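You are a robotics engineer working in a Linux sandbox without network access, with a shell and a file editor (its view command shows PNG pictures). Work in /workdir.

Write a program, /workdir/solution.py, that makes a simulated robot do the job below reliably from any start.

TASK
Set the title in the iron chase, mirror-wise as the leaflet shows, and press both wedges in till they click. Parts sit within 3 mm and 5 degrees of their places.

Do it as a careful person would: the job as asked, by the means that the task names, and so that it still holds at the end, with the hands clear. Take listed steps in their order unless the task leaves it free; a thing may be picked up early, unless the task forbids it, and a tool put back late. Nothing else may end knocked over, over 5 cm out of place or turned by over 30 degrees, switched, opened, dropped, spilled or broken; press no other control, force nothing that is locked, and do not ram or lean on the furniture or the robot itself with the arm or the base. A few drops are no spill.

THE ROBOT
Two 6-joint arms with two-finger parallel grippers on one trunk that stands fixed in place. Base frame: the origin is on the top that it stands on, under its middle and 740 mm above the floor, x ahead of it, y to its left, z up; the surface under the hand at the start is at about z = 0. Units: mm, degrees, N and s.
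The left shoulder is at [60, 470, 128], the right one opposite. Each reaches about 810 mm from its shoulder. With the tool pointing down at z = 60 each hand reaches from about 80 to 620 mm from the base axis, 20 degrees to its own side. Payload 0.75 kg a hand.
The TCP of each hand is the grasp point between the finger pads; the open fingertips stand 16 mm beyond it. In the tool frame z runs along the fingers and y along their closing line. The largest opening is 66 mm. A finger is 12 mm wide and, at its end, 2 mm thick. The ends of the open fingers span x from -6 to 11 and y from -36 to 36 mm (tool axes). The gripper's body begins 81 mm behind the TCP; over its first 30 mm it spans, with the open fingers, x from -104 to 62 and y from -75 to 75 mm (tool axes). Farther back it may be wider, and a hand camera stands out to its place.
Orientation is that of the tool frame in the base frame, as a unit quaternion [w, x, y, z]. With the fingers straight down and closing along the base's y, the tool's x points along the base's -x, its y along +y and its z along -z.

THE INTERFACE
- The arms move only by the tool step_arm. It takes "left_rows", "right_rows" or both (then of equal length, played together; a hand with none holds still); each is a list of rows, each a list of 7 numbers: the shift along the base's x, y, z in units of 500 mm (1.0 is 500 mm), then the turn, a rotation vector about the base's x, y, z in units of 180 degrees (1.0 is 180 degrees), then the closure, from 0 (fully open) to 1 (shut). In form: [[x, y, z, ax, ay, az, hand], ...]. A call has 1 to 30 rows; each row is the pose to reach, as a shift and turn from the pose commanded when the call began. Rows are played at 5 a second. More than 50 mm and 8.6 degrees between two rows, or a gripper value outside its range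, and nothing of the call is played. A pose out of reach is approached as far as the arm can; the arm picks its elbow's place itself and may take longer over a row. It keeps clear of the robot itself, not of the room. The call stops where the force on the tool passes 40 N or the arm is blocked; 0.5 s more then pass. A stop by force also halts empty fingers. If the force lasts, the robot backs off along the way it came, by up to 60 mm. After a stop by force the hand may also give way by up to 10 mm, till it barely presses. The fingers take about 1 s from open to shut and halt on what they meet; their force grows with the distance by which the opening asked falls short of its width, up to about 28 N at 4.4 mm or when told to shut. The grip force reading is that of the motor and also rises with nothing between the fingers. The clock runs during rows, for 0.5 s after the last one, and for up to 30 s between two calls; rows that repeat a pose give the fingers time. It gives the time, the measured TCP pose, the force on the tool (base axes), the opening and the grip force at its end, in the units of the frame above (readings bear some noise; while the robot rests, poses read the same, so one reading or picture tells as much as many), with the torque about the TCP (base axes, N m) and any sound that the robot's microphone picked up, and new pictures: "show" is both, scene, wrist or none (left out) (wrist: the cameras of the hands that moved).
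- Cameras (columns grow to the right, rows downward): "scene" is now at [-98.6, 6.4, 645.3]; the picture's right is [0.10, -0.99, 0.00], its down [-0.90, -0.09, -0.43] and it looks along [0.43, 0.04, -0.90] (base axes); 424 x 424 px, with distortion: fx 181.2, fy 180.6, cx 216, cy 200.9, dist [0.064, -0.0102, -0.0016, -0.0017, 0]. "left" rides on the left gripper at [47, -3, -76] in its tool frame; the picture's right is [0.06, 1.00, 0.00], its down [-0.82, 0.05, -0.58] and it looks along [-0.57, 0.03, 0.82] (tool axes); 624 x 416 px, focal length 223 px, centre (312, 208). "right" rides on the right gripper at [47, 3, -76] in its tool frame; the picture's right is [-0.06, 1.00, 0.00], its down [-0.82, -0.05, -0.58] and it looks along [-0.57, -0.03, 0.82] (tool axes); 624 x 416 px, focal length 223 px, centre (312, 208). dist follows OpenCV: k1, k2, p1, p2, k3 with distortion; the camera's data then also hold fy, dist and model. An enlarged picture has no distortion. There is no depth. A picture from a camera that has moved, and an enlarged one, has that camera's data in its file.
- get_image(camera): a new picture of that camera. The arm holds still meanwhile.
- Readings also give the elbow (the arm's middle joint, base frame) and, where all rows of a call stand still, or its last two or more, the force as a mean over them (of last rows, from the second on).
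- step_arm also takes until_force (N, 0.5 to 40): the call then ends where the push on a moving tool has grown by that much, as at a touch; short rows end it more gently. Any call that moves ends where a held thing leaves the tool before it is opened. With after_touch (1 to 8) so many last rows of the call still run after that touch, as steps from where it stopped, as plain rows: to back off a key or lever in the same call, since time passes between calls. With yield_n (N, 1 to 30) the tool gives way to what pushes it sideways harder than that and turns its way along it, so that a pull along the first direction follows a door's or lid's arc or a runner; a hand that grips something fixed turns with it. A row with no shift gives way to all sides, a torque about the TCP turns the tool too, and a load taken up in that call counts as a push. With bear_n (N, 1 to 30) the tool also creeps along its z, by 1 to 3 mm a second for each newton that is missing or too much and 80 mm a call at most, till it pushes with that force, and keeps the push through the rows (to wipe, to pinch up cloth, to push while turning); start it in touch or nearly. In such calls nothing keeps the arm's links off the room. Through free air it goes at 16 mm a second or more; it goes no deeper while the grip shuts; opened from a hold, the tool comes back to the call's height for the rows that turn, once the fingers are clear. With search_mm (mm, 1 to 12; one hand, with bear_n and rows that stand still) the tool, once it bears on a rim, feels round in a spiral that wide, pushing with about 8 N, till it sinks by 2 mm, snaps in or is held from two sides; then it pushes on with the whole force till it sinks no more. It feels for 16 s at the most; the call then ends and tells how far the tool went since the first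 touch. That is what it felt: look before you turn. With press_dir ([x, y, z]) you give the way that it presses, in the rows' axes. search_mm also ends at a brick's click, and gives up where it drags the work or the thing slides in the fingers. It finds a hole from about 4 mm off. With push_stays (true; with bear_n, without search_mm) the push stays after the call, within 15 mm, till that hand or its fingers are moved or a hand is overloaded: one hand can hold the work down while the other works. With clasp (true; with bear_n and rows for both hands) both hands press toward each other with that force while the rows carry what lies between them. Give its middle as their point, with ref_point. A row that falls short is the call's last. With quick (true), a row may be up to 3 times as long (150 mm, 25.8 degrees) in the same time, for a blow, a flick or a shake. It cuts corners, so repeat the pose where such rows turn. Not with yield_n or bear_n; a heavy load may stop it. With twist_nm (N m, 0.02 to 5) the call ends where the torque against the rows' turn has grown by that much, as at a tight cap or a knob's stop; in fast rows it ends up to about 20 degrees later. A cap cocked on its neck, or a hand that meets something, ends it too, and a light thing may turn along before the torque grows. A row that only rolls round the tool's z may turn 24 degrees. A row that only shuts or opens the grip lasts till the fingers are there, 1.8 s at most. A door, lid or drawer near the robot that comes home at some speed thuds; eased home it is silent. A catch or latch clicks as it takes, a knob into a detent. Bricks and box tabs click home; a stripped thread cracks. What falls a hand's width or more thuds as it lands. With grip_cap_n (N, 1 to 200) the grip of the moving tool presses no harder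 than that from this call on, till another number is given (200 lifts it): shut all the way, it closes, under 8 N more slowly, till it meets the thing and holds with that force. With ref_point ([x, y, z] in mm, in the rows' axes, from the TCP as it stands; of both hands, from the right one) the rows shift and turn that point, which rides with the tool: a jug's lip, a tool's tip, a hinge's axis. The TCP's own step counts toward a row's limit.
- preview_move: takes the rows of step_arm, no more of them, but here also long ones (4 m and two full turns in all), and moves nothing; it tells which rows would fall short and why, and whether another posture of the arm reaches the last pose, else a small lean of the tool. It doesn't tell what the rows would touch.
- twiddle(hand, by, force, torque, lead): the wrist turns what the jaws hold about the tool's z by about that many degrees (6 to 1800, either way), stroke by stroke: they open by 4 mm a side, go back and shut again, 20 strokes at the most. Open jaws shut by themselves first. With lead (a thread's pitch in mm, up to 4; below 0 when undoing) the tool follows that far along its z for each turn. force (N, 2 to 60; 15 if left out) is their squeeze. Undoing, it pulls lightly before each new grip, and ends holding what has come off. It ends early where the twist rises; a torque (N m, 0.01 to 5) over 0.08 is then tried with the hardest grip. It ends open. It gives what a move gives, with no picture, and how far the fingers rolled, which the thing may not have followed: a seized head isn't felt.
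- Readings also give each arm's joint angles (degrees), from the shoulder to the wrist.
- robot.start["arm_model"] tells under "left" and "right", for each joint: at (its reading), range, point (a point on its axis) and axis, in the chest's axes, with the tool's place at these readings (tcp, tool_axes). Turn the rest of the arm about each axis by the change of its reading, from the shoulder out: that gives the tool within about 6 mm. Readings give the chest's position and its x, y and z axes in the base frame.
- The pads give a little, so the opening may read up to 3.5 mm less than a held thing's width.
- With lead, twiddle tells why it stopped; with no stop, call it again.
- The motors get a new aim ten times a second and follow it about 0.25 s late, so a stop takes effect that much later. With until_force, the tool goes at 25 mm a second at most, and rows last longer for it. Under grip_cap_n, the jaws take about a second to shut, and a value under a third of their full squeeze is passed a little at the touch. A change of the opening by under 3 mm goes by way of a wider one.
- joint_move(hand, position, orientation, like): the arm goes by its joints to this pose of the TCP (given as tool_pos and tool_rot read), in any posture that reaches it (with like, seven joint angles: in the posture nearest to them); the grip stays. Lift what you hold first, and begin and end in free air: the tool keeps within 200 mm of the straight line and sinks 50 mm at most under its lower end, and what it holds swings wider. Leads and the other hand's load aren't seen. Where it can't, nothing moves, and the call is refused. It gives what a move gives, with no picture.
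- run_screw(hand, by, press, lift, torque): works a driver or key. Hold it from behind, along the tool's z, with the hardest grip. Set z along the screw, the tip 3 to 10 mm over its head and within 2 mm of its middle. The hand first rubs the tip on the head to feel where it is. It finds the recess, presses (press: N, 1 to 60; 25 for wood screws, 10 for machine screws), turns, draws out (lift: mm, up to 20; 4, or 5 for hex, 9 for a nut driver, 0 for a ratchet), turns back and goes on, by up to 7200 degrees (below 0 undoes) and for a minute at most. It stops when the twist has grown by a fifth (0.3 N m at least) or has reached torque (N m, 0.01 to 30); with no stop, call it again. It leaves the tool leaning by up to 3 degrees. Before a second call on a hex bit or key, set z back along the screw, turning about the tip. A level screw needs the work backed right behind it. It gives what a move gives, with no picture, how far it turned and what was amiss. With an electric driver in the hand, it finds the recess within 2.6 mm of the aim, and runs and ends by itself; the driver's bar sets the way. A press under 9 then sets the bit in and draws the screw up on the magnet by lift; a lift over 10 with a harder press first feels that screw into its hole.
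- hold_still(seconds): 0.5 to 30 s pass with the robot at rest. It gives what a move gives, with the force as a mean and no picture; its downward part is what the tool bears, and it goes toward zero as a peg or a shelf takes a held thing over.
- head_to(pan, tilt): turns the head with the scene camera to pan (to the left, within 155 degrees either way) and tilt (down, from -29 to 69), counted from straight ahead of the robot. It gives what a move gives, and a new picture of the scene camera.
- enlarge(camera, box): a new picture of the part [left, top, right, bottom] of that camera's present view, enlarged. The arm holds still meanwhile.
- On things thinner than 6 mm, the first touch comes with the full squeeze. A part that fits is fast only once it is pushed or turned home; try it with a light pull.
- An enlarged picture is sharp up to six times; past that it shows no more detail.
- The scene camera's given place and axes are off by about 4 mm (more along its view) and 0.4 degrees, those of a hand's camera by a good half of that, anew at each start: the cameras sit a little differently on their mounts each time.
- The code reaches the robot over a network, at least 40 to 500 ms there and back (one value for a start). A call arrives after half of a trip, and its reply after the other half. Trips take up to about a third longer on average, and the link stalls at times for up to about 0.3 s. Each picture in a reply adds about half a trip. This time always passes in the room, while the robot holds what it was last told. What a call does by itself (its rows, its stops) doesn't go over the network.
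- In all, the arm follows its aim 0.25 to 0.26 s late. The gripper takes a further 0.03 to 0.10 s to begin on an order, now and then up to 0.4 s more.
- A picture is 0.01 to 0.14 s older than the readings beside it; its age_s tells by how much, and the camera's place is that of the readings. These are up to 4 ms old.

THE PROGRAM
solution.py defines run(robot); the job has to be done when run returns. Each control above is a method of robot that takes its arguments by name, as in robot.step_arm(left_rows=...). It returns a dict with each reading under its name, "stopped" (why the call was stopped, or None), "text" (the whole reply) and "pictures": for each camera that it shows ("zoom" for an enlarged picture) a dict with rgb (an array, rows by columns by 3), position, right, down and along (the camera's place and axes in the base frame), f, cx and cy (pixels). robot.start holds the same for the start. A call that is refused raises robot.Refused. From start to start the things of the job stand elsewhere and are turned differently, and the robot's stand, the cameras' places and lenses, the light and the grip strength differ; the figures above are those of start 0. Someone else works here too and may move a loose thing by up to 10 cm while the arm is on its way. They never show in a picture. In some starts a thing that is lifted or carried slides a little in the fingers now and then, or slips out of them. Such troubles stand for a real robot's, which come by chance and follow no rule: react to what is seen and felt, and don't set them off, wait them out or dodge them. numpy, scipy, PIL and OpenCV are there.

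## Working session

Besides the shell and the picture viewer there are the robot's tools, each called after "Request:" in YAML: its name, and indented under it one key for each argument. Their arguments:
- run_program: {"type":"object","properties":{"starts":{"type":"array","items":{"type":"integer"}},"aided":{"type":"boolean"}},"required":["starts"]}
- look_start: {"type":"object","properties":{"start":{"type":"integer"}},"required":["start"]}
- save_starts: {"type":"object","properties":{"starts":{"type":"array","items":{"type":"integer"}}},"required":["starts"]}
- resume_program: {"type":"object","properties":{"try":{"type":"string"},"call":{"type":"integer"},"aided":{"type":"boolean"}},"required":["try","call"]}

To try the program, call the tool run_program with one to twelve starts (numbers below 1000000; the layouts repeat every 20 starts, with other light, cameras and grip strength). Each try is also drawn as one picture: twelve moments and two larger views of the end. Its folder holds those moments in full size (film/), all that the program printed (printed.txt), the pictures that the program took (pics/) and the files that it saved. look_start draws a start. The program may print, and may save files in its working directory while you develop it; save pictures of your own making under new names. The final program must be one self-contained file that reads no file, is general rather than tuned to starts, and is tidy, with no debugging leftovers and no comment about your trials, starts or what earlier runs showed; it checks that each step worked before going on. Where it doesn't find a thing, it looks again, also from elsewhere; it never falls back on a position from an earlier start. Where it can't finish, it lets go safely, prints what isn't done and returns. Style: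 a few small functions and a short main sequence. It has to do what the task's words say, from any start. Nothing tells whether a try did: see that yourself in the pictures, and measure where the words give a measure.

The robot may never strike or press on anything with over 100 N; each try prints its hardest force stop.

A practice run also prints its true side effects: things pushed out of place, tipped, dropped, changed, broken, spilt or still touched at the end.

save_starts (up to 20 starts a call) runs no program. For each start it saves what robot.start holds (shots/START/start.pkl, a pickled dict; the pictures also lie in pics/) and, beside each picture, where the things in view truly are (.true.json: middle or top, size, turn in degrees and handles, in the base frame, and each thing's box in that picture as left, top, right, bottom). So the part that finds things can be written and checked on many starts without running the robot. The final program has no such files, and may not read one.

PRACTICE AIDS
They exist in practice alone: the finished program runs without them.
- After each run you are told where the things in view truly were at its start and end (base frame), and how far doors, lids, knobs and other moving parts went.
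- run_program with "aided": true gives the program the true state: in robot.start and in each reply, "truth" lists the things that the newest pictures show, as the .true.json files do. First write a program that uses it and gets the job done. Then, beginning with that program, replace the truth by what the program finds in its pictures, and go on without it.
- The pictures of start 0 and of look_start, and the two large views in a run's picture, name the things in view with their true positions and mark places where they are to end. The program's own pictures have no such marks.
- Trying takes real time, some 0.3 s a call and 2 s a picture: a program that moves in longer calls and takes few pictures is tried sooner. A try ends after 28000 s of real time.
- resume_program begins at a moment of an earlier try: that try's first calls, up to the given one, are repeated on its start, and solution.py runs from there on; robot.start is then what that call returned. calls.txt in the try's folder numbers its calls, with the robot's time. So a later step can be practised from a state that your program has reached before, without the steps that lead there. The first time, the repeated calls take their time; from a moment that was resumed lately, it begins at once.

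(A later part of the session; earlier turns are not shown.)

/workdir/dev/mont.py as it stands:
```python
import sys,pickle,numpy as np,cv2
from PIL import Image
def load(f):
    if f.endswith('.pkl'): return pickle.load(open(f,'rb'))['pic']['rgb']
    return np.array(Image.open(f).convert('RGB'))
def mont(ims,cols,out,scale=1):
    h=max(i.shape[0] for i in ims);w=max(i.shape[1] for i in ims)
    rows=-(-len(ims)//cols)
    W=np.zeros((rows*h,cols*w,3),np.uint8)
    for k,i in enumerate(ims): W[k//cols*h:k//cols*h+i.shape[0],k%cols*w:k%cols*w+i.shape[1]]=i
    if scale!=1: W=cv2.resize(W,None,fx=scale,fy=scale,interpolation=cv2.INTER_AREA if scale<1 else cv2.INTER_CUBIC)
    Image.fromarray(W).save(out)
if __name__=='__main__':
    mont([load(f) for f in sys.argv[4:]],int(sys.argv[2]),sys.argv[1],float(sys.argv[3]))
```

```bash
cd /workdir; cat src/p3_find.py src/p4_arm.py
```

```text
# ---------------------------------------------------------------------------------------------
# Finding things with the scene camera

BENCH_X, BENCH_Y = np.arange(-40.0, 620), np.arange(-420.0, 520)
LEAFLET_SLOPE = 2.45
Found = namedtuple("Found", "kind pose score")


def bench_view(robot):
    """Six enlarged pictures, joined into one that looks straight down at one pixel to the mm."""
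    wide = robot.head_to(pan=0, tilt=60)["pictures"]["scene"]
    grid = np.stack(np.meshgrid(BENCH_X, BENCH_Y, [0.0], indexing="ij"), -1)[:, :, 0]
    tone, weight = 0, 1e-6
    for v in (-0.13, 0.22):
        for u in (-0.52, -0.1, 0.32):
            box = (np.array([u, v, u, v]) + (-0.25, -0.25, 0.25, 0.25)) * wide["f"] + (wide["cx"], wide["cy"]) * 2
            tile = robot.enlarge(camera="scene", box=[round(b) for b in box])["pictures"]["zoom"]
            view = View(tones(tile["rgb"]), tile, camera_pose(tile))
            uv = view.project(grid)
            share = np.minimum(uv, len(view.tone) - 1 - uv).min(-1, keepdims=True).clip(0, 40)
            tone, weight = tone + share * view.at(uv), weight + share
    eye = view.eye
    lens = dict(f=eye[2], cx=eye[1] - BENCH_Y[0] + 0.5, cy=eye[0] - BENCH_X[0] + 0.5)
    return View(np.float32(tone / weight), lens, pose(eye, np.column_stack([Y, X, -Z])))


def warm(tone):
    """1 where the tone is that of brass, wood or a wedge, 0 on the mat."""
    return np.clip((tone @ WARMTH - 0.08) / 0.14, 0, 1).astype(np.float32)


def foreign(tone):
    """1 where the tone is not that of the mat."""
    return np.clip((np.hypot(tone[..., 1], 0.5 * tone[..., 2]) - 0.05) / 0.06, 0, 1).astype(np.float32)


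def turned_grid(reach, pitch, yaw):
    """A square grid's points, in the axes of a thing that is turned by yaw."""
    ticks = np.arange(-reach, reach + 1, pitch)
    return np.stack(np.meshgrid(ticks, ticks, indexing="ij"), -1) @ turn(Z * yaw)[:2, :2]


def contrast(inside, around):
    return (inside / inside.sum() - around / around.sum()).astype(np.float32)


def peak_of(scores):
    return scores.max(), np.array(np.unravel_index(scores.argmax(), scores.shape))


def find_chase(view):
    """The chase's pose: a slab of its size on the mat, with two red marks at one end."""
    xs, ys = np.arange(-100.0, 640, 3), np.arange(-440.0, 520, 3)
    tone = view.plan(pose(Z * CHASE[2]), xs, ys)
    slab, red = foreign(tone), np.clip((tone[..., 1] - 0.5 * tone[..., 2] - 0.3) / 0.4, 0, 1)
    best = (-1, None)
    for yaw in range(0, 360, 4):
        local = turned_grid(120, 3, yaw)
        beyond = (np.abs(local) - CHASE[:2] / 2).max(-1)
        off_mark = np.min([(np.abs(local - (np.mean(MARK_X), row)) - (4, 8)).max(-1) for row in CHANNELS], 0)
        scores = cv2.matchTemplate(slab, contrast(beyond < 0, (beyond > 6) & (beyond < 18)), cv2.TM_CCORR)
        scores += 0.5 * cv2.matchTemplate(red, contrast(off_mark < 1, (off_mark > 3) & (off_mark < 6)), cv2.TM_CCORR)
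        score, (i, j) = peak_of(scores)
        if score > best[0]:
            best = (score, flat(xs[i] + 120, ys[j] + 120, 0, yaw))
    fit = fit_edges(view, chase_edges, best[1], np.diag([2.5, 2.5, 0.5, 0.1, 0.1, 2]))
    if best[0] < 0.9:
        raise Trouble("the chase is not seen")
    return flat(*fit.pose[:2, 3], 0, yaw_of(fit.pose))


def match_outline(view, warmth, kind, spot):
    """The pose near spot in which a part's silhouette covers most warm pixels and leaves fewest."""
    best = Found(kind, None, -1)
    middle = view.project(spot)
    patch = cv2.getRectSubPix(warmth, (125, 125), tuple(middle))
    for yaw in range(0, 180, 5):
        T = flat(*spot, yaw)
        outline = np.float32(view.project(moved(T, corners(kind.size))) - middle + 48)
        inside = cv2.fillConvexPoly(np.zeros((97, 97), np.uint8), np.int32(cv2.convexHull(outline) * 8), 1, shift=3)
        around = cv2.dilate(inside, np.ones((9, 9))) - inside
        score, at = peak_of(cv2.matchTemplate(patch, contrast(inside, around), cv2.TM_CCORR))
        if score > best.score:
            best = Found(kind, shifted(T, np.r_[at - 14, 0] * (1 - spot[2] / view.eye[2])), score)
    return best


@cache
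def face_patterns(kind):
    """A type's face at many yaws: the yaws, which pixels are face, and the glyph's pattern on them."""
    picture = np.zeros((161, 161), np.float32)
    for stroke in GLYPHS[kind]:
        cv2.polylines(picture, [np.int32(np.rint(np.array(stroke) * 4 + 80))], False, 1, round(4 * STROKE))
    picture = cv2.GaussianBlur(picture, (0, 0), 2.5)
    yaws = np.arange(0, 360 // len(kind.turns), 4)
    local = np.float32([turned_grid(20, 1, yaw).reshape(-1, 2) for yaw in yaws])
    face = np.float32((np.abs(local) < np.array(kind.size[:2]) / 2 - 1).all(-1))
    glyph = cv2.remap(picture, local * 4 + 80, None, cv2.INTER_LINEAR) * face
    return yaws, face, unit(glyph - face * (glyph.sum(1) / face.sum(1))[:, None])


def match_glyph(view, kind, spot, reach=10):
    """The pose near spot in which a type's face correlates best with the picture."""
    yaws, face, glyph = face_patterns(kind)
    ticks = np.arange(-20.0 - reach, 21 + reach)
    light = view.plan(pose(spot + Z * (kind.size[2] / 2 + 0.8 * RELIEF)), ticks, ticks)[..., 0]
    patches = sliding_window_view(light, (41, 41)).reshape(-1, 41 * 41)
    spread = patches ** 2 @ face.T - (patches @ face.T) ** 2 / face.sum(1)
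    score, (at, yaw) = peak_of(patches @ glyph.T / np.sqrt(spread.clip(1)))
    shift = np.array(divmod(at, 2 * reach + 1)) - reach
    return Found(kind, flat(*spot + np.r_[shift, 0], yaws[yaw]), score)


def stuff_of(tone):
    """What a patch of warm pixels is made of."""
    _, redness, yellowness = np.median(tone, 0)
    if redness - 0.5 * yellowness > 0.8:
        return "red"
    if np.percentile(tone[:, 0], 25) < -0.5:
        return "type"
    return "orange" if redness > 0.5 else "wood"


def find_parts(view, chase):
    """Every part-like thing on the mat outside the chase, the likeliest first."""
    warmth = warm(view.tone)
    blob = cv2.GaussianBlur(warmth, (0, 0), 7) - cv2.GaussianBlur(foreign(view.tone), (0, 0), 24)
    found = []
    for i, j in np.argwhere((blob > 0.25) & (blob == maximum_filter(blob, 21))):
        spot = np.array([BENCH_X[i], BENCH_Y[j], 0])
        spot += (view.eye - spot) * 11 / view.eye[2]
        near = np.s_[max(i - 7, 0):i + 8, max(j - 7, 0):j + 8]
        if (np.abs(moved(inv(chase), spot)) < CHASE / 2 + 5)[:2].all() or warmth[near].mean() < 0.5:
            continue
        stuff = stuff_of(view.tone[near][warmth[near] > 0.5])
        for kind in KINDS:
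            if kind.stuff == stuff:
                spot[2] = kind.size[2] / 2
                found.append(match_glyph(view, kind, spot) if kind in GLYPHS else match_outline(view, warmth, kind, spot))
    parts = []
    for part in sorted(found, key=lambda part: -part.score):
        if part.score > 0.75 and all(np.linalg.norm(gap(part.pose, other.pose)[:2]) > 17 for other in parts):
            parts.append(part)
    return [Part(part.kind, part.pose) for part in parts]


def slots(step):
    """The poses, in the chase's frame, in which a step's part looks right."""
    return [flat(step.x, step.y, FLOOR + step.kind.size[2] / 2, yaw) for yaw in step.kind.turns]


def find_set(view, chase, step):
    """A step's part, posed in the chase's frame, if it is seen in its slot."""
    kind, slot = step.kind, slots(step)[0]
    if kind in GLYPHS:
        found = match_glyph(view, kind, (chase @ slot)[:3, 3], reach=6)
        there = inv(chase) @ found.pose
        right = found.score > 0.75 and any((np.abs(gap(there, T)) < (4.5, 3, 1, 1, 1, 8)).all() for T in slots(step))
        return Part(kind, there) if right else None
    xs, ys = (np.arange(4 - side / 2, side / 2 - 3) for side in kind.size[:2])
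    top = view.plan(chase @ shifted(slot, Z * kind.size[2] / 2), xs, ys).reshape(-1, 3)
    return Part(kind, slot) if warm(top).mean() > 0.9 and stuff_of(top) == kind.stuff else None


def outline_on_bench(points):
    return np.int32(cv2.convexHull(np.float32(points[:, 1::-1] - (BENCH_Y[0], BENCH_X[0]))))


def standing_heights(view, boxes):
    """How high things may stand on each mm of the bench, the (pose, size) boxes left out.
    A spot is taken as high as the mat is hidden behind it; wide things are leaflets that lean
    back, up to the wall behind the bench."""
    hidden = np.uint8(cv2.blur(foreign(view.tone), (5, 5)) > 0.6)
    for T, size in boxes:
        outline = view.project(moved(T, corners(np.add(size, (8, 8, 4)))))
        cv2.fillConvexPoly(hidden, np.int32(cv2.convexHull(np.float32(outline))), 0)
    shadow = View(hidden, view.lens, view.camera)
    levels = [shadow.plan(pose(Z * z), BENCH_X, BENCH_Y) for z in range(0, 200, 10)]
    heights = 10.0 * np.minimum.accumulate(levels).sum(0)
    wide = cv2.morphologyEx(np.uint8(heights == 200), cv2.MORPH_OPEN, np.ones((1, 71)))
    depth = np.cumsum(wide * (BENCH_X > 250)[:, None], 0)
    heights = np.where(depth > 0, LEAFLET_SLOPE * depth, heights.clip(max=100))
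    heights[-max(int(np.percentile(depth[-1], 15)), 1):] = 400
    return heights


# ---------------------------------------------------------------------------------------------
# An arm: soft joints with friction, readings that are off, and a camera that tells by how much

JOINTS = [0, 1, 3, 4, 5, 6]
JOINT_DOUBT = np.array([0.7, 1, 1, 2, 2.5, 4])              # how far a joint may be from its reading
SAG = np.array([0, 0.14, 0.11, 0, 0, 0])                    # a command must lead its joint by this times its lever,
FRICTION = np.array([0.17, 0.7, 0.45, 0.15, 0.1, 0.28])     # and this much more the way that it moves
WIDEST, FINGERTIP = 66.0, np.array([2.5, 0, 16])
HAND_VIEW = [107, 0, 517, 273]                              # the fingers and what lies below them


class Arm:
    def __init__(self, robot, side):
        self.robot, self.side = robot, side
        model, chest = robot.start["arm_model"][side], np.array(robot.start["chest position"])
        self.at, self.limits = np.array(model["at"])[JOINTS], np.array(model["range"])[JOINTS]
        self.axes, self.pivots = unit(np.array(model["axis"])[JOINTS]), np.array(model["point"])[JOINTS] + chest
        self.home = pose(model["tcp"] + chest, Rotation.from_matrix(np.transpose(model["tool_axes"])).as_matrix())
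        self.trim, self.friction = np.zeros(6), FRICTION.copy()
        self.error, self.doubt = np.zeros(6), 1.0           # true minus read joints; share of JOINT_DOUBT
        self.closure, self.load = 0.0, None                 # load: the held Part, posed in the tool's frame
        self.read(robot.start)
        self.command = self.forward(self.q)[0]
        self.camera = self.camera_mount(robot.start["pictures"][side])

    def camera_mount(self, picture):
        """The camera's pose in the tool's frame, corrected by where it sees the fingers."""
        view = View(tones(picture["rgb"]), picture, inv(self.tool) @ camera_pose(picture))
        fit = fit_edges(view, partial(finger_edges, self.opening), np.eye(4), np.diag([2.5, 2.5, 2.5, 0.2, 0.2, 0.2]))
        return inv(fit.pose) @ view.camera if fit.support > 0.6 else view.camera

    def forward(self, q):
        """The tool's pose at joint angles q, and its twist for a degree of each joint."""
        T, axes, pivots = np.eye(4), [], []
        for rotation, axis, pivot in zip(turn(self.axes * (q - self.at)[:, None]), self.axes, self.pivots):
            axes.append(T[:3, :3] @ axis)
            pivots.append(moved(T, pivot))
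            T = T @ pose(pivot - rotation @ pivot, rotation)
        T = T @ self.home
        return T, np.hstack([np.radians(np.cross(axes, T[:3, 3] - pivots)), axes])

    def joints(self, goal, q=None):
        """The joint angles for a tool pose, found from q on; None if it is out of reach."""
        fresh, q = q is None, self.at if q is None else q
        for _ in range(20):
            T, twists = self.forward(q)
            step = np.linalg.solve(twists.T, gap(T, goal))
            q = q + step / max(1, np.abs(step[:5]).max() / 25)
            if np.abs(step).max() < 0.05:
                return wrap(q) if fresh else q
        return None

    def reaches(self, q):
        """Whether these joint angles keep away from the joints' ends and from a straight elbow."""
        return q is not None and (np.abs(q - self.limits.mean(1)) < np.ptp(self.limits, axis=1) / 2 - 9).all() and q[2] > 28

    def read(self, reply):
        w, *xyz = reply[self.side + "_tool_rot"]
        reading = pose(reply[self.side + "_tool_pos"], Rotation.from_quat([*xyz, w]).as_matrix())
        q = np.array(reply[self.side + "_joint angles"])[JOINTS]
        finer = self.joints(reading, q)
        self.q, self.opening = q if finer is None else finer, reply[self.side + "_grip_width"]

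    @property
    def tool(self):
        """Where the tool truly is, as far as known."""
        return self.forward(self.q + self.error)[0]

    def lead(self, q, way):
        """The command that brings the joints to rest at q when they come that way."""
        return q + SAG * self.forward(q)[1][:, 2] + self.trim + way * self.friction

    def commands(self, path):
        """The commands that lead the tool along a path of poses against sag and friction, and
        the way that each joint moves last."""
        q, way, commands = self.q, np.zeros(6), []
        for T in path:
            goal = self.joints(T, q + self.error)
            if goal is None:
                raise Trouble("a pose is out of reach")
            step = goal - self.error - q
            way, q = np.where(np.abs(step) > 0.04, (np.sign(step), q + step), (way, q))
            commands.append(self.lead(q, way))
        return commands, way

    def rows(self, poses):
        rows, last = [], np.zeros(3)
        for T in poses:
            shift, spin = gap(self.command, T).reshape(2, 3)
            last = min(spin, spin - 360 * unit(spin), key=lambda way: np.linalg.norm(way - last))
            rows.append([*shift / 500, *last / 180, self.closure])
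        return {self.side + "_rows": rows}

    def allowed(self, path):
        """Whether the robot would play this path without meeting itself."""
        try:
            commands = self.commands(path)[0]
        except Trouble:
            return False
        poses = [self.forward(q)[0] for q in commands[::-(len(commands) // 30 + 1)][::-1]]
        return "fall short" not in self.robot.preview_move(**self.rows(poses))["text"]

    def play(self, poses, **options):
        poses = [T for a, b in zip([self.command] + poses, poses) for T in line(a, b, 48, 8.3)]
        for first in range(0, len(poses), 20):
            reply = self.robot.step_arm(**self.rows(poses[first:first + 20]), **options)
            self.command = poses[:first + 20][-1]
            self.read(reply)
            if reply["stopped"]:
                self.anchor()
                raise Trouble(f"the {self.side} arm stopped: {reply['stopped']}")
        return reply

    def follow(self, path, touching=False):
        """Move along a path. In free air, learn the sag and friction from where the joints stop."""
        if not self.allowed(path):
            raise Trouble(f"the {self.side} arm can't go there")
        (commands, way), before = self.commands(path), self.q
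        self.play([self.forward(q)[0] for q in commands + commands[-1:]])
        surprise = np.abs(way) * (commands[-1] - self.lead(self.q, way)).clip(-0.6, 0.6)
        if not touching:
            share = np.clip(0.5 + np.abs(self.q - before).max() / 20, 0, 1)
            self.trim += share * surprise
            self.friction = (self.friction + (1 - share) * way * surprise).clip(0.3 * FRICTION, 2 * FRICTION)

    def go(self, goal, step=10.0, touching=False):
        self.follow(line(self.tool, goal, step, step / 4), touching)

    def is_at(self, goal, slack=1.0):
        return (np.abs(gap(self.tool, goal)) < slack * np.array([0.6, 0.6, 1, 0.8, 0.8, 0.6])).all()

    def settle(self, goal, slack=1.0):
        for _ in range(5):
            if not self.is_at(goal, slack):
                self.go(goal)

    def grip(self, opening):
        self.closure = float(np.clip(1 - opening / WIDEST, 0, 1))
        self.play([self.command] * 2)

    def anchor(self):
        """Make the command known again, after a stop or at the start, by giving it in full."""
        self.command = self.forward(self.lead(self.q, 0))[0]
        *xyz, w = Rotation.from_matrix(self.command[:3, :3]).as_quat()
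        self.read(self.robot.joint_move(hand=self.side, position=list(self.command[:3, 3]), orientation=[w, *xyz]))

    def look(self):
        picture = self.robot.enlarge(camera=self.side, box=HAND_VIEW)["pictures"]["zoom"]
        return View(tones(picture["rgb"]), picture, self.tool @ self.camera, self.tool, self.opening)

    def locate(self, view, edges, start, boxes, first):
        """Fit a thing on the bench in the hand's view, which also tells the joints' errors. Gives
        its pose, or None. first: whether the arm has come far since its last look."""
        doubt = JOINT_DOUBT * (self.doubt if first else 0.1)
        twists = -self.forward(self.q + self.error)[1] * doubt[:, None]
        twists[:, :3] += np.cross(np.radians(twists[:, 3:]), start[:3, 3] - view.tool[:3, 3])
        own = np.diag([3, 3, 1, 0.2, 0.2, 2.5] if first else [0.6, 0.6, 0.4, 0.1, 0.1, 0.4])
        fit = fit_edges(view, edges, start, np.vstack([twists, own]), boxes)
        if fit.support < 0.55 or fit.doubt.max() > 1.5:
            return None
        self.error += fit.used[:6] * doubt
        self.doubt = max(0.35, 0.7 * self.doubt)
        found = self.tool @ inv(view.tool) @ fit.pose
        view.tool, view.camera = self.tool, self.tool @ self.camera
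        return found

    def check_load(self, view):
        """Measure how the held part sits in the fingers now."""
        kind, held = self.load
        for slide in (1, 5):
            freedom = np.diag([slide, 0.6, slide, 0.4, 2 * slide, 0.4]).reshape(6, 2, 3) @ view.tool[:3, :3].T
            fit = fit_edges(view, partial(part_edges, kind), view.tool @ held, freedom.reshape(6, 6))
            if fit.support > 0.55:
                self.load = Part(kind, inv(view.tool) @ fit.pose)
                return
        raise Trouble(f"the {kind.name} is not seen in the fingers")
```

```bash
cd /workdir; cat src/p5_plan.py src/p6_job.py; cat dev/hooks.py
```

```text
# ---------------------------------------------------------------------------------------------
# The bench, and ways across it

HOVER = 45.0                                                # over a part, to look and to carry
MAST, MAST_RADIUS = (-15, 0), 28


def hand_points(opening):
    """Points on the underside of the fingers and of the gripper's body, in the tool's frame."""
    fingers = [(2.5 + x * wide, side * (opening / 2 + thick * out), z) for x in (-1, 1) for side in (-1, 1) for out in (0, 1)
               for z, wide, thick in ((16, 7, 2), (10, 8, 4), (3, 9, 7), (-10, 11, 12), (-22, 15, 17), (-25, 15, 45))]
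    housing = [(x, y, z) for x in np.linspace(-104, 62, 12) for y in (-24, 0, 24) for z in (-75, -125)]
    rail = [(x, y, z) for x in (-22, 0, 22) for y in np.linspace(-75, 75, 11) for z in (-78, -115)]
    return np.array(fingers + housing + rail)


def grown(heights, margin):
    return cv2.dilate(np.float32(heights), cv2.getStructuringElement(cv2.MORPH_ELLIPSE, (2 * margin + 1,) * 2))


class Bench:
    """Where the chase and the parts are, and what stands around them."""

    def __init__(self, view):
        self.chase = find_chase(view)
        self.loose = find_parts(view, self.chase)
        self.set = {step: part for step in STEPS if (part := find_set(view, self.chase, step))}
        standing = standing_heights(view, self.boxes())
        standing[np.hypot(*np.meshgrid(BENCH_Y - MAST[1], BENCH_X - MAST[0])) < MAST_RADIUS] = 400
        self.standing = grown(standing, 7)

    def set_boxes(self):
        return [(self.chase @ part.pose, part.kind.size) for part in self.set.values()]

    def boxes(self, without=None):
        loose = [(part.pose, part.kind.size) for part in self.loose if part is not without]
        return [(self.chase @ pose(Z * CHASE[2] / 2), CHASE)] + self.set_boxes() + loose

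    def heights(self, without=None):
        """How high things stand on each mm of the bench."""
        heights = self.standing.copy()
        for T, size in self.boxes(without):
            points = moved(T, corners(np.add(size, (5, 5, 2 * RELIEF))))
            inside = cv2.fillConvexPoly(np.zeros(heights.shape, np.uint8), outline_on_bench(points), 1) > 0
            heights[inside] = heights[inside].clip(min=points[:, 2].max())
        return heights


def clearance(heights, points):
    """How far the lowest of the points lies above what stands under it."""
    i, j = np.rint(points[:, :2] - (BENCH_X[0], BENCH_Y[0])).astype(int).clip(0, np.array(heights.shape) - 1).T
    return (points[:, 2] - heights[i, j]).min()


def ways(arm, start, goal, levels=(0, 25, 50, 80, 120), middles=(None, 230, 170, 290)):
    """Paths between two tool poses: low before high, straight before round by the bench's middle."""
    end = arm.joints(goal)
    if end is None:
        return
    spin = (end - arm.q - arm.error)[[0, 5]] @ arm.axes[[0, 5], 2]
    for level, x in product(levels, middles):
        z = min(start[2, 3], goal[2, 3]) + level
        first, last = (shifted(T, Z * max(z - T[2, 3], 0)) for T in (start, goal))
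        out, back = (T if x is None else shifted(T, X * (x - T[0, 3])) for T in (first, last))
        legs = ((start, first, 0), (first, out, 0), (out, back, spin), (back, last, 0), (last, goal, 0))
        yield [T for a, b, turning in legs if turning or not np.allclose(a, b) for T in line(a, b, spin=turning) + [b]]


def travel(arm, bench, goal):
    """Take the hand and its load to a pose by a clear way, which keeps wider off things in between."""
    start, points, near = arm.tool, hand_points(arm.opening), bench.heights()
    far = grown(near, 14)
    if arm.load:
        points = np.vstack([points, moved(arm.load.pose, corners(arm.load.kind.size))])
    needed = min(12, *(clearance(near, moved(T, points)) - 3 for T in (start, goal)))

    def clear(T):
        between = min(np.linalg.norm((T - end)[:2, 3]) for end in (start, goal)) > 30
        return clearance(far if between else near, moved(T, points)) >= needed

    for path in ways(arm, start, goal):
        if all(clear(T) for a, b in zip([start] + path, path) for T in line(a, b, 10, 3)) and arm.allowed(path):
            return arm.follow(path)
    raise Trouble(f"no clear way for the {arm.side} arm")


TIP_HEIGHT, SPARE = 11.5, 15.0                              # fingertips over a part's foot; opening to spare
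Grip = namedtuple("Grip", "arm kind yaw lean")              # the hand's yaw and lean on an upright part


def hold_of(grip):
    """The tool's pose in the part's frame."""
    height = TIP_HEIGHT + 0.1 * abs(grip.lean) - grip.kind.size[2] / 2
    return pose(Z * height, turn(Z * grip.yaw) @ turn(Y * grip.lean) @ DOWN) @ pose(-FINGERTIP - X * 0.1 * grip.lean)


def width_of(grip):
    return grip.kind.size[1 if grip.yaw % 180 == 0 else 0]


def strain(grip, at):
    """A cost for holding a part there: a leaning hand, a long reach, a wrist far round."""
    q = grip.arm.joints(at @ hold_of(grip))
    return abs(grip.lean) + max(55 - q[2], 0) / 3 + max(abs(q[5]) - 120, 0) / 10


def has_room(arm, heights, tool, opening):
    """Whether the arm reaches a pose from above, and the things around leave the hand room."""
    return (clearance(heights, moved(tool, hand_points(min(opening, WIDEST)))) > 2
            and all(arm.reaches(arm.joints(shifted(tool, Z * lift))) for lift in (0, HOVER + 10)))


def can_hold(grip, heights, at, spare=SPARE):
    return has_room(grip.arm, heights, at @ hold_of(grip), width_of(grip) + spare)


def may_hold(grip, at):
    """Whether the robot's own body leaves the hand room at a part there."""
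    tool = shifted(at @ hold_of(grip), -5 * unit(at[:3, 3]))
    return any(grip.arm.allowed(way + [tool]) for way in ways(grip.arm, grip.arm.tool, shifted(tool, Z * HOVER), [0], [230]))


def free_spots(heights, kind):
    """Upright poses on the open bench, roomy ones near its middle first."""
    room = cv2.distanceTransform(np.uint8(heights == 0), cv2.DIST_L2, 5)
    spots = {(x, y): room[int(x - BENCH_X[0]), int(y - BENCH_Y[0])] for x in range(120, 380, 20) for y in range(-200, 201, 20)}
    for x, y in sorted(spots, key=lambda spot: np.hypot(spot[0] - 200, spot[1]) / 8 - min(spots[spot], 50)):
        if spots[x, y] > max(kind.size) / 2 + 14:
            yield from (flat(x, y, kind.size[2] / 2, yaw) for yaw in range(0, 360, 45))


def plan(arms, bench, part, step, failed):
    """How to move a part: (grip, slot, None), or (grip, None, spot) where it has to be put down
    on a spot from which another grip takes it to its slot. failed counts grips that went wrong."""
    heights = bench.heights(without=part)
    grips = [Grip(*way) for way in product(arms, [part.kind], (0, 180, 90, 270), (0, 14, -14, 28, -28))]
    takes = {grip: strain(grip, part.pose) + 15 * failed[grip] for grip in grips if can_hold(grip, heights, part.pose)}
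    sets = [(strain(grip, bench.chase @ slot), grip, slot) for grip, slot in product(grips, slots(step))
            if abs((slot @ hold_of(grip))[1, 1]) > 0.9 and can_hold(grip, bench.standing, bench.chase @ slot, 8)]
    sets.sort(key=lambda way: way[0] + takes.get(way[1], 0))
    for cost, grip, slot in sets:
        if cost + takes.get(grip, 99) < 55 and may_hold(grip, part.pose) and may_hold(grip, bench.chase @ slot):
            return grip, slot, None
    sets.sort(key=lambda way: way[0] + 15 * failed[way[1]])
    second = next((grip for _, grip, slot in sets if may_hold(grip, bench.chase @ slot)), None)
    for first in (grip for grip in sorted(takes, key=takes.get) if second and may_hold(grip, part.pose)):
        for spot in free_spots(heights, part.kind):
            if all(can_hold(grip, heights, spot) and strain(grip, spot) < abs(grip.lean) + 5 for grip in (first, second)):
                if may_hold(first, spot) and may_hold(second, spot):
                    return first, None, spot
    raise Trouble(f"no way to bring the {part.kind.name} to its place")


# ---------------------------------------------------------------------------------------------
# The steps

def park_pose(arm):
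    return pose((270, np.sign(arm.pivots[0, 1]) * 480, 240), DOWN)


def park(arm, bench):
    if not arm.is_at(park_pose(arm), 30):
        travel(arm, bench, park_pose(arm))


def see_part(arm, bench, part, first):
    """Where a loose part is, by the hand's camera."""
    found = arm.locate(arm.look(), partial(part_edges, part.kind), part.pose, bench.boxes(), first)
    if found is None:
        raise Trouble(f"the {part.kind.name} is not where it was")
    return Part(part.kind, flat(*found[:3, 3], yaw_of(found)))


def see_chase(arm, bench, first):
    """Measure the chase, and the part in the fingers, by the hand's camera."""
    view, boxes = arm.look(), bench.set_boxes()
    if arm.load:
        arm.check_load(view)
        boxes.append((view.tool @ arm.load.pose, arm.load.kind.size))
    start = flat(*bench.chase[:2, 3], 0, yaw_of(bench.chase)) if first else bench.chase
    found = arm.locate(view, chase_edges, start, boxes, first)
    if found is None:
        raise Trouble("the chase is not where it was")
    bench.chase = found
    return view


def pick(bench, part, grip):
    arm, hold = grip.arm, hold_of(grip)
    arm.grip(min(width_of(grip) + SPARE, WIDEST))
    travel(arm, bench, shifted(part.pose @ hold, Z * HOVER))
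    bench.loose = [other for other in bench.loose if other is not part]
    part = see_part(arm, bench, part, first=True)
    arm.settle(shifted(part.pose @ hold, Z * 22), slack=2.5)
    arm.go(part.pose @ hold)
    part = see_part(arm, bench, part, first=False)
    arm.settle(part.pose @ hold, slack=1.5)
    arm.grip(0)
    if abs(arm.opening - width_of(grip) + 1) > 3:
        raise Trouble(f"the fingers missed the {part.kind.name}")
    held = inv(arm.tool) @ part.pose
    arm.load = Part(part.kind, nudged(held, gap(held, inv(hold)) * (0, 0, 0, 1, 0, 1)))
    arm.go(shifted(part.pose @ hold, Z * HOVER))
    arm.check_load(arm.look())


def let_go(arm):
    """Open the fingers a little and rise; gives the part that was held, where it now stands."""
    part = Part(arm.load.kind, arm.tool @ arm.load.pose)
    arm.grip(arm.opening + 9)
    arm.load = None
    arm.go(shifted(arm.tool, Z * 35))
    return part


def put_down(arm, bench, spot):
    travel(arm, bench, shifted(spot, Z * HOVER) @ inv(arm.load.pose))
    arm.check_load(arm.look())
    arm.go(shifted(spot, -Z * 5) @ inv(arm.load.pose), touching=True)
    kind, T = let_go(arm)
    bench.loose.append(Part(kind, flat(*T[:2, 3], spot[2, 3], yaw_of(T))))


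def insert(arm, bench, step, slot):
    """Lower the held part past its neighbour, line it up just over the channel, and set it in."""
    def aim(aside, up):
        return bench.chase @ shifted(slot, (aside, 0, up)) @ inv(arm.load.pose)

    travel(arm, bench, aim(3, HOVER))
    see_chase(arm, bench, first=True)
    arm.settle(aim(3, 29), slack=1.5)
    arm.go(aim(3, 13), step=6)
    for _ in range(4):
        see_chase(arm, bench, first=False)
        if arm.is_at(aim(0.4, 13), slack=1.4):
            break
        arm.settle(aim(0.4, 13))
    arm.go(aim(0, -4), step=4, touching=True)
    see_chase(arm, bench, first=False)
    kind, T = let_go(arm)
    bench.set[step] = Part(kind, inv(bench.chase) @ T)


def set_part(arms, bench, step, failed):
    """Bring a step's part into its slot, by way of a spot on the bench if need be."""
    for _ in range(3):
        parts = [part for part in bench.loose if part.kind == step.kind]
        if not parts:
            raise Trouble(f"the {step.kind.name} is not seen")
        part = parts[-1]
        grip, slot, spot = plan(arms, bench, part, step, failed)
        for other in arms:
            if other is not grip.arm:
                park(other, bench)
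        pick(bench, part, grip)
        if spot is None:
            insert(grip.arm, bench, step, slot)
            return grip.arm
        put_down(grip.arm, bench, spot)


def press(arm, bench, step):
    arm.grip(0)
    top = bench.chase @ bench.set[step].pose
    goal = pose(top[:3, 3] + Z * 11, arm.tool[:3, :3]) @ pose(-FINGERTIP)
    arm.settle(shifted(goal, Z * 4))
    for force in (5, 10, 15, 20, 25, 30):
        reply = arm.play([arm.command] * 5, bear_n=force)
        print(force, (inv(bench.chase) @ arm.tool)[:3, 3].round(1), reply[arm.side + "_wrist_force"], {k: v for k, v in reply.items() if "sound" in k})
        if "click" in reply["text"]:
            break
    arm.play([shifted(arm.command, Z * 60)])
    arm.anchor()


def clear_hand(arm, bench):
    """Rise, put down what is still held, and go to the side."""
    if arm.load is None or arm.opening < 5:
        arm.load = None
        arm.grip(arm.opening + 9)
    if arm.tool[2, 3] < 60:
        arm.go(shifted(arm.tool, Z * (75 - arm.tool[2, 3])))
    if arm.load:
        heights, held = bench.heights(), inv(arm.load.pose)
        spot = next(spot for spot in free_spots(heights, arm.load.kind) if has_room(arm, heights, spot @ held, arm.opening + 9))
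        put_down(arm, bench, spot)
    park(arm, bench)


def run(robot):
    arms = [Arm(robot, side) for side in ("left", "right")]
    for arm in arms:
        arm.anchor()
        arm.follow(line(arm.tool, park_pose(arm)))
    failed = Counter()
    for _ in range(5):
        bench = Bench(bench_view(robot))
        todo = [step for step in STEPS if step not in bench.set]
        print("to do:", len(todo))
        if not todo:
            return
        try:
            for step in todo:
                arm = set_part(arms, bench, step, failed)
                if step.kind in (RED, ORANGE):
                    press(arm, bench, step)
        except Trouble as trouble:
            print("Looking again:", trouble)
        for arm in arms:
            clear_hand(arm, bench)


# ---- development hooks (not part of the final program) ----
import pickle as _pk, time as _tm, traceback as _tb
np.set_printoptions(precision=1, suppress=True, linewidth=220)
_LOG = open("log.txt", "w"); _S = dict(n=0, t=0, pic=None, truth=None, surveys=0)
def _log(*a): print("%6.1f" % _S["t"], *a, file=_LOG, flush=True)
_print = print
def print(*a, **k):
    if "file" in k: return _print(*a, **k)
    _log("PRINT", *a); _print(*[str(x)[:160] for x in a])
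class _Spy:
    def __init__(s, r): s._r = r; s.start = r.start; s.Refused = r.Refused; s.calls = 0; s.tiles = []
    def __getattr__(s, name):
        def call(**k):
            r = getattr(s._r, name)(**k); s.calls += name != "preview_move"
            _S["t"] = r.get("t", _S["t"]); _S["calls"] = s.calls
            if r.get("truth"): _S["truth"] = r["truth"]
            extra = {a: b for a, b in r.items() if not a.startswith(("left_", "right_", "chest", "head")) and "joints allow" not in a and "of its own" not in a and a not in ("t", "text", "pictures", "truth", "stopped")}
            if name != "preview_move" and (extra or r["stopped"]): _log("REPLY", name, r["stopped"], extra)
            if name == "preview_move" and "short" in r["text"]: _log("preview", r["text"][:130])
            if name == "head_to": s.tiles = []; s.wide = r["pictures"]["scene"]
            if name == "enlarge":
                _S["pic"] = r["pictures"]["zoom"]
                if k["camera"] == "scene":
                    s.tiles.append(_S["pic"])
                    if len(s.tiles) == 6:
                        _pk.dump(dict(tiles=s.tiles, wide=s.wide), open("survey%d.pkl" % _S["surveys"], "wb")); _S["surveys"] += 1
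            return r
        return call
_fit = fit_edges
def fit_edges(view, edges, start, freedom, boxes=()):
    f = _fit(view, edges, start, freedom, boxes)
    if getattr(edges, 'func', None) is finger_edges: _log('fingers', f.support, f.pose[:3, 3])
    if view.tool is not None:
        kind = getattr(edges, "args", [None])[0]; _S["n"] += 1
        _log("  fit", _S["n"], kind.name if kind else "chase", "held" if len(freedom) == 6 else "", "sup %.2f" % f.support, "doubt", f.doubt, "chg", gap(start, f.pose))
        _pk.dump(dict(jpg=cv2.imencode(".jpg", _S["pic"]["rgb"], [1, 95])[1], lens={a: _S["pic"][a] for a in ("f", "cx", "cy")}, camera=view.camera, tool=view.tool, opening=view.opening,
                      kind=kind and kind.name, start=start, freedom=freedom, boxes=list(boxes), pose=f.pose, support=f.support), open("fit%03d.pkl" % _S["n"], "wb"))
    return f
_follow = Arm.follow; _MOVES = []
def _follow2(self, path, touching=False, **k):
    q0 = self.q; cm, way = self.commands(path)
    r = _follow(self, path, touching, **k)
    _MOVES.append(dict(side=self.side, q0=q0, q=self.q, cmd=cm[-1], way=way, touch=touching, n=len(path), lever=self.forward(self.q)[1][:, 2], load=self.load and self.load.kind.name)); _pk.dump(_MOVES, open("moves.pkl", "wb"))
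    _log("  move", self.side, "n", len(path), "to", path[-1][:3, 3], "miss", gap(path[-1], self.tool), "touch" if touching else "", "trim", self.trim[1:3].round(2).tolist(), "fr", self.friction[:3].round(2).tolist(), "w", self.opening)
    return r
Arm.follow = _follow2
def _wrap(name, show):
    f = globals()[name]
    def g(*a, **k):
        t = _tm.process_time(); r = f(*a, **k); _log(name.upper(), "call", _S.get("calls"), "cpu %.1f" % (_tm.process_time() - t), show(r, *a)); return r
    globals()[name] = g
_wrap("plan", lambda r, *a: (r[0].kind.name, r[0].arm.side, r[0].yaw, r[0].lean, "direct" if r[2] is None else r[2][:2, 3]))
_wrap("pick", lambda r, b, p, g: ("held", gap(inv(hold_of(g)), g.arm.load.pose), "err", g.arm.error))
_wrap("insert", lambda r, arm, b, step, slot: ("off slot", gap(slot, b.set[step].pose), "err", arm.error))
_run = run
def run(robot):
    try: _run(_Spy(robot))
    except Exception: _log(_tb.format_exc()); _print(_tb.format_exc()[-500:])
```

```bash
cd /workdir; ls runs; ls runs/012_start0 | head -50; head -c 6000 runs/012_start0/log.txt; cat dev/fv.py dev/lib.py
```

```text
002_start1
003_start7
004_start7
005_start7
006_start0
006_start13
006_start18
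007_start7
008_start10
008_start11
008_start12
008_start16
008_start17
008_start19
008_start3
008_start9
009_start0
010_start0
011_start0
012_start0
013_start0
calls.txt
film
film.png
fit001.pkl
fit002.pkl
fit003.pkl
fit004.pkl
fit005.pkl
fit006.pkl
fit007.pkl
fit008.pkl
fit009.pkl
fit010.pkl
fit011.pkl
fit012.pkl
fit013.pkl
fit014.pkl
fit015.pkl
fit016.pkl
fit017.pkl
fit018.pkl
fit019.pkl
fit020.pkl
fit021.pkl
log.txt
moves.pkl
pics
printed.txt
solution.py
survey0.pkl
survey1.pkl
survey2.pkl
survey3.pkl
survey4.pkl
   0.0 fingers 1.0 [ 1.8 -1.7 -0.4]
   0.0 fingers 1.0 [ 0.1  0.5 -0.4]
   5.3   move left n 11 to [270. 480. 240.] miss [-2.4 -1.2  2.5 -0.2 -0.5  0. ]  trim [0.6, -0.03] fr [0.17, 0.7, 0.45] w 66.4
  11.8   move right n 18 to [ 270. -480.  240.] miss [ 0.3  0.5  1.3 -0.  -0.5 -0. ]  trim [0.24, 0.08] fr [0.17, 0.7, 0.45] w 65.8
  13.4 PRINT to do: 10
  13.4 PLAN call 11 cpu 0.6 ('letter M', 'right', 0, 0, 'direct')
  34.2   move right n 26 to [ 211.4 -108.7   72.5] miss [-1.  -0.3 -1.8 -0.4  0.3 -0.1]  trim [-0.07, 0.14] fr [0.17, 0.7, 0.45] w 45.1
  34.2   fit 1 letter M  sup 0.98 doubt [0.2 0.1 0.5] chg [-7.3  1.8  0.5  1.6  0.8 -5.5]
  37.3   move right n 3 to [ 209.9 -111.5   49.4] miss [ 0.7 -0.7 -0.9 -0.1  0.  -0. ]  trim [-0.16, 0.12] fr [0.2, 0.68, 0.44] w 45.1
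  39.5   move right n 3 to [ 209.9 -111.5   27.4] miss [ 1.3 -0.3  1.1  0.1 -0.2 -0.1]  trim [-0.05, 0.12] fr [0.23, 0.72, 0.44] w 45.1
  39.5   fit 2 letter M  sup 0.84 doubt [0.1 0.1 0.3] chg [-0.8  0.3 -0.2  0.1  0.   0.2]
  42.0   move right n 1 to [ 209.5 -111.5   27.3] miss [-0.8 -0.4 -1.  -0.1 -0.1  0.3]  trim [-0.05, -0.01] fr [0.16, 0.73, 0.33] w 45.1
  46.4   move right n 5 to [ 209.5 -111.5   72.3] miss [-1.5 -0.9 -0.8 -0.2 -0.1  0.4]  trim [-0.0, -0.25] fr [0.18, 0.72, 0.35] w 29.5
  46.4   fit 3 letter M held sup 0.92 doubt [0.1 0.1 0.3] chg [-0.7  0.1 -0.1  0.7 -0.3 -0.3]
  46.4 PICK call 22 cpu 1.1 ('held', array([-0.7, -0.2, -1.1,  0.1, -0.8,  0.3]), 'err', array([-0.1,  0.6, -0.8, -1.6,  1.3, -3.4]))
  54.6   move right n 21 to [357.6 -16.9  79.3] miss [ 2.1 -1.7 -0.4  0.2 -0.3 -0.2]  trim [0.4, -0.85] fr [0.18, 0.72, 0.35] w 29.5
  54.6   fit 4 letter M held sup 0.93 doubt [0.1 0.1 0.3] chg [-0.2 -0.  -0.2  0.1  0.4 -0.1]
  54.6   fit 5 chase  sup 0.98 doubt [0.1 0.1 0.2] chg [ 0.6 -5.3 -4.8 -0.7 -1.1 -0.6]
  57.6   move right n 2 to [353.9 -20.4  63.4] miss [ 2.  -0.6  1.9 -0.2  0.3  0.2]  trim [0.16, -0.46] fr [0.27, 0.85, 0.56] w 29.5
  59.5   move right n 1 to [353.9 -20.4  63.4] miss [ 0.5  0.4 -1.9 -0.1  0.  -0.3]  trim [-0.03, -0.32] fr [0.27, 1.0, 0.67] w 29.5
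  61.3   move right n 1 to [353.9 -20.4  63.4] miss [-1.2  0.3 -0.7  0.1  0.4 -0. ]  trim [-0.04, -0.36] fr [0.27, 1.02, 0.64] w 29.5
  63.0   move right n 1 to [353.9 -20.4  63.4] miss [ 0.9  0.5  1.5  0.1 -0.2  0.1]  trim [-0.04, -0.22] fr [0.27, 1.02, 0.51] w 29.5
  65.1   move right n 3 to [353.9 -20.4  47.4] miss [-0.5 -0.9 -2.9 -0.2  0.2 -0.2]  trim [-0.15, -0.4] fr [0.27, 0.96, 0.41] w 29.5
  65.1   fit 6 letter M held sup 0.85 doubt [0.1 0.1 0.3] chg [ 0.   0.  -0.   0.  -0.1  0. ]
  65.1   fit 7 chase  sup 0.90 doubt [0.1 0.1 0.3] chg [ 2.  -0.2  0.4  0.1 -0.3  0.1]
  67.7   move right n 1 to [357.  -20.4  47.4] miss [ 0.1 -0.9  0.3 -0.2  0.3  0.2]  trim [-0.17, -0.33] fr [0.22, 0.94, 0.35] w 29.5
  69.7   move right n 1 to [357.  -20.4  47.4] miss [-1.2  0.3  0.5 -0.3 -0.1  0.1]  trim [-0.17, -0.25] fr [0.12, 0.94, 0.42] w 29.5
  71.5   move right n 1 to [357.  -20.4  47.4] miss [-0.9  1.2  0.7 -0.  -0.1  0.1]  trim [-0.17, -0.11] fr [0.21, 0.94, 0.56] w 29.5
  73.2   move right n 1 to [357.  -20.4  47.4] miss [-0.9  1.3  0.   0.2 -0.1  0.1]  trim [-0.15, -0.14] fr [0.28, 0.93, 0.53] w 29.5
  75.2   move right n 1 to [357.  -20.4  47.4] miss [0.3 0.4 1.2 0.2 0.  0.1]  trim [-0.15, -0.08] fr [0.26, 0.93, 0.48] w 29.5
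  75.2   fit 8 letter M held sup 0.93 doubt [0.1 0.1 0.3] chg [-0.  -0.1 -0.1  0.   0.1 -0. ]
  75.2   fit 9 chase  sup 0.87 doubt [0.1 0.1 0.3] chg [ 0.5  0.2 -0.7  0.  -0.   0. ]
  77.8   move right n 1 to [357.2 -20.2  47.4] miss [ 1.   1.6  1.5  0.6 -0.2 -0.1]  trim [-0.1, -0.08] fr [0.28, 0.98, 0.48] w 29.5
  79.6   move right n 1 to [357.2 -20.2  47.4] miss [-1.1 -1.5 -2.  -0.2  0.3 -0.1]  trim [-0.08, -0.33] fr [0.29, 0.99, 0.26] w 29.5
  81.3   move right n 1 to [357.2 -20.2  47.4] miss [-0.9 -1.5 -2.2 -0.6  0.5 -0. ]  trim [-0.26, -0.24] fr [0.29, 0.84, 0.17] w 29.5
  83.1   move right n 1 to [357.2 -20.2  47.4] miss [-0.1  1.5  1.3  0.1 -0.4  0.3]  trim [-0.24, -0.13] fr [0.2, 0.83, 0.27] w 29.5
  84.9   move right n 1 to [357.2 -20.2  47.4] miss [-0.3 -1.3 -0.3 -0.1  0.  -0. ]  trim [-0.24, -0.34] fr [0.18, 0.83, 0.14] w 29.5
  84.9   fit 10 letter M held sup 0.79 doubt [0.1 0.1 0.3] chg [ 0.   0.   0.1  0.1 -0.  -0. ]
  84.9   fit 11 chase  sup 0.87 doubt [0.1 0.1 0.3] chg [ 0.1 -0.1  0.3  0.  -0.  -0.1]
  87.8   move right n 1 to [357.2 -20.3  47.3] miss [ 0.7 -0.1 -0.3  0.3 -0.1  0. ]  trim [-0.17, -0.5] fr [0.18, 0.9, 0.29] w 29.5
  89.7   move right n 1 to [357.2 -20.3  47.3] miss [ 0.6 -0.2 -0.7  0.2  0.   0. ]  trim [-0.16, -0.58] fr [0.23, 0.91, 0.37] w 29.5
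  89.7   fit 12 letter M held sup 0.79 doubt [0.1 0.1 0.3] chg [-0.1  0.  -0.1  0.   0.1 -0. ]
  89.7   fit 13 chase  sup 0.87 doubt [0.1 0.1 0.3] chg [ 0.1 -0.   0.1  0.  -0.   0. ]
  93.3   move right n 5 to [357.7 -20.3  30.4] miss [ 1.2  1.6 15.1  0.4 -0.2 -0.2] touch trim [-0.16, -0.58] fr [0.23, 0.91, 0.37] w 29.5
  93.3   fit 14 letter M held sup 0.69 doubt [0.1 0.1 0.3] chg [-0.2 -0.2 -0.  -0.1  0.1 -0.2]
  93.3   fit 15 chase  sup 0.92 doubt [0.1 0.1 0.3] chg [-2.2 -0.2  0.3 -0.1  0.3  0. ]
  98.1   move right n 4 to [360.8 -18.2  69.6] miss [ 0.3  0.5  5.5  0.2 -0.2 -0.1]  trim [0.12, -0.25] fr [0.23, 0.83, 0.28] w 38.5
  98.1 INSERT call 50 cpu 2.6 ('off slot', array([-3.1, -1.5, 11.1, -0.4,  0.4, -0.4]), 'err', array([-0.3,  0.4, -1. , -0.3,  1.8, -2.8]))
  98.1 preview left hand would fall short: row 19, 20, 21, 22 (row 19: the arm would meet the other arm; short by 9.0 mm and 3.0 degrees; no clea
  98.1 preview left hand would fall short: row 13, 14, 15, 16 (row 13: the arm would meet the other arm; short by 5.0 mm and 0.0 degrees; no clea
  98.1 preview left hand would fall short: row 20, 21, 22 (row 20: the arm would meet the other arm; short by 16.0 mm and 0.0 degrees; no clear p
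  98.1 PLAN call 50 cpu 1.8 ('letter U', 'right', 180, -14, 'direct')
 114.7   move right n 32 to [108.2 128.   73.7] miss [-0.3  0.3  1.3  0.4 -0.1  0"""fv.py rundir n n n...: draw logged fits (refit with -r)"""
from lib import *
def loadfit(f):
    d=pickle.load(open(f,'rb'));d['rgb']=cv2.imdecode(d['jpg'],1)
    d['view']=View(tones(d['rgb']),d['lens'],d['camera'],d['tool'],d['opening'])
    k=[k for k in KINDS if k.name==d['kind']];d['k']=k[0] if k else None
    d['edges']=partial(part_edges,k[0]) if k else chase_edges
    return d
if __name__=='__main__':
    a=sys.argv[1:];re='-r' in a;raw='-n' in a;a=[x for x in a if x[0]!='-'];ims=[]
    for n in a[1:]:
        d=loadfit(f'runs/{a[0]}/fit{int(n):03d}.pkl');T=d['pose'];sup=d['support']
        if re: f=fit_edges(d['view'],d['edges'],d['start'],d['freedom'],d['boxes']);T=f.pose;sup=f.support;print(n,sup,f.doubt,gap(d['start'],T))
        im=((d['rgb']/255.)**.7*255).astype(np.uint8)
        if not raw: draw(im,d['view'],d['edges'],T,d['boxes'])
        cv2.putText(im,'%s %.2f'%(n,sup),(5,20),0,.6,(255,255,0),2);ims.append(im)
    mont(ims,2 if len(ims)<5 else 3,'pics/m.png',1 if len(ims)<5 else .8)
import os;os.chdir("/workdir")
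import glob,pickle,json,time,sys
from PIL import Image
sys.path.insert(0,'/workdir/dev')
for _f in sorted(glob.glob('/workdir/src/p*.py')): exec(compile(open(_f).read(),_f,'exec'))
from mont import mont,load
np.set_printoptions(precision=2,suppress=True,linewidth=200)
def draw(rgb,view,edges,T,boxes=(),col=(0,255,255),s=1):
    e=edges(moved(inv(T),view.eye));P=moved(T,e[:,:3]);uv=view.project(P)[view.sees(P,boxes)]
    for u,v in (uv+.5)*s-.5: cv2.circle(rgb,(int(round(u*16)),int(round(v*16))),12,col,-1,cv2.LINE_AA,4)
    return rgb
def truth(s): return {t['name']+('2' if i==8 else ''):t for i,t in enumerate(json.load(open(f'/workdir/shots/{s}/pics/000_scene.true.json'))['things'])}
def read_pose(r,side):
    q=r[side+'_tool_rot'];return pose(r[side+'_tool_pos'],Rotation.from_quat([*q[1:],q[0]]).as_matrix())
class FakeRobot:
    def __init__(s,f): s.S=pickle.load(open(f,'rb'));s.i=0
    def head_to(s,**k): return dict(pictures=dict(scene=s.S['wide']))
    def enlarge(s,**k): s.i+=1;return dict(pictures=dict(zoom=s.S['tiles'][s.i-1]))
NAME={M:'letter m type',U:'letter u type',B:'letter b type',L:'letter l type',A:'letter a type',ROSETTE:'rosette type',SPACER:'wooden spacer',RED:'red wedge',ORANGE:'orange wedge'}
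def gray(a): return np.repeat((np.clip(a,0,1)*255).astype(np.uint8)[...,None],3,2)
```

View /workdir/start0/pics/000_scene.png

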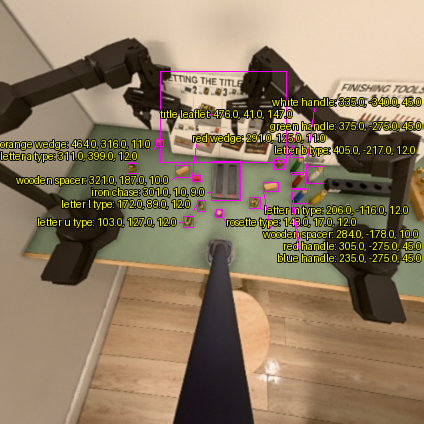

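```bash
cd /workdir; python3 dev/fv.py 012_start0 5 7 13 15; cat runs/012_start0/calls.txt | sed -n 60,125p | cut -c1-150
```

```text
60 76.5 s preview_move
61 77.8 s step_arm
62 78.2 s preview_move
63 79.6 s step_arm
64 80.0 s preview_move
65 81.3 s step_arm
66 81.8 s preview_move
67 83.1 s step_arm
68 83.6 s preview_move
69 84.9 s step_arm
70 85.4 s enlarge
71 86.3 s preview_move
72 87.8 s step_arm
73 88.3 s preview_move
74 89.7 s step_arm
75 90.1 s enlarge
76 91.1 s preview_move
77 93.3 s step_arm
78 93.7 s enlarge
79 95.7 s step_arm
80 96.1 s preview_move
81 98.1 s step_arm
82 99.4 s preview_move
83 99.9 s preview_move
84 100.5 s preview_move
85 101.0 s preview_move
86 101.5 s preview_move
87 102.1 s preview_move
88 102.7 s preview_move
89 103.2 s preview_move
90 104.6 s step_arm
91 105.3 s preview_move
92 105.8 s preview_move
93 111.0 s step_arm
94 114.7 s step_arm
95 115.2 s enlarge
96 116.0 s preview_move
97 117.8 s step_arm
98 118.3 s preview_move
99 119.6 s step_arm
100 120.0 s preview_move
101 121.7 s step_arm
102 122.1 s enlarge
103 124.1 s step_arm
104 124.6 s preview_move
105 126.8 s step_arm
106 127.2 s enlarge
107 128.2 s preview_move
108 128.7 s preview_move
109 133.1 s step_arm
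110 133.6 s enlarge
111 135.4 s step_arm
112 136.0 s preview_move
113 136.6 s preview_move
114 141.6 s step_arm
115 145.5 s step_arm
116 146.0 s enlarge
117 146.8 s preview_move
118 149.1 s step_arm
119 150.7 s step_arm
120 151.2 s preview_move
121 153.2 s step_arm
122 153.9 s preview_move
123 154.6 s preview_move
124 159.7 s step_arm
125 163.6 s step_arm
```

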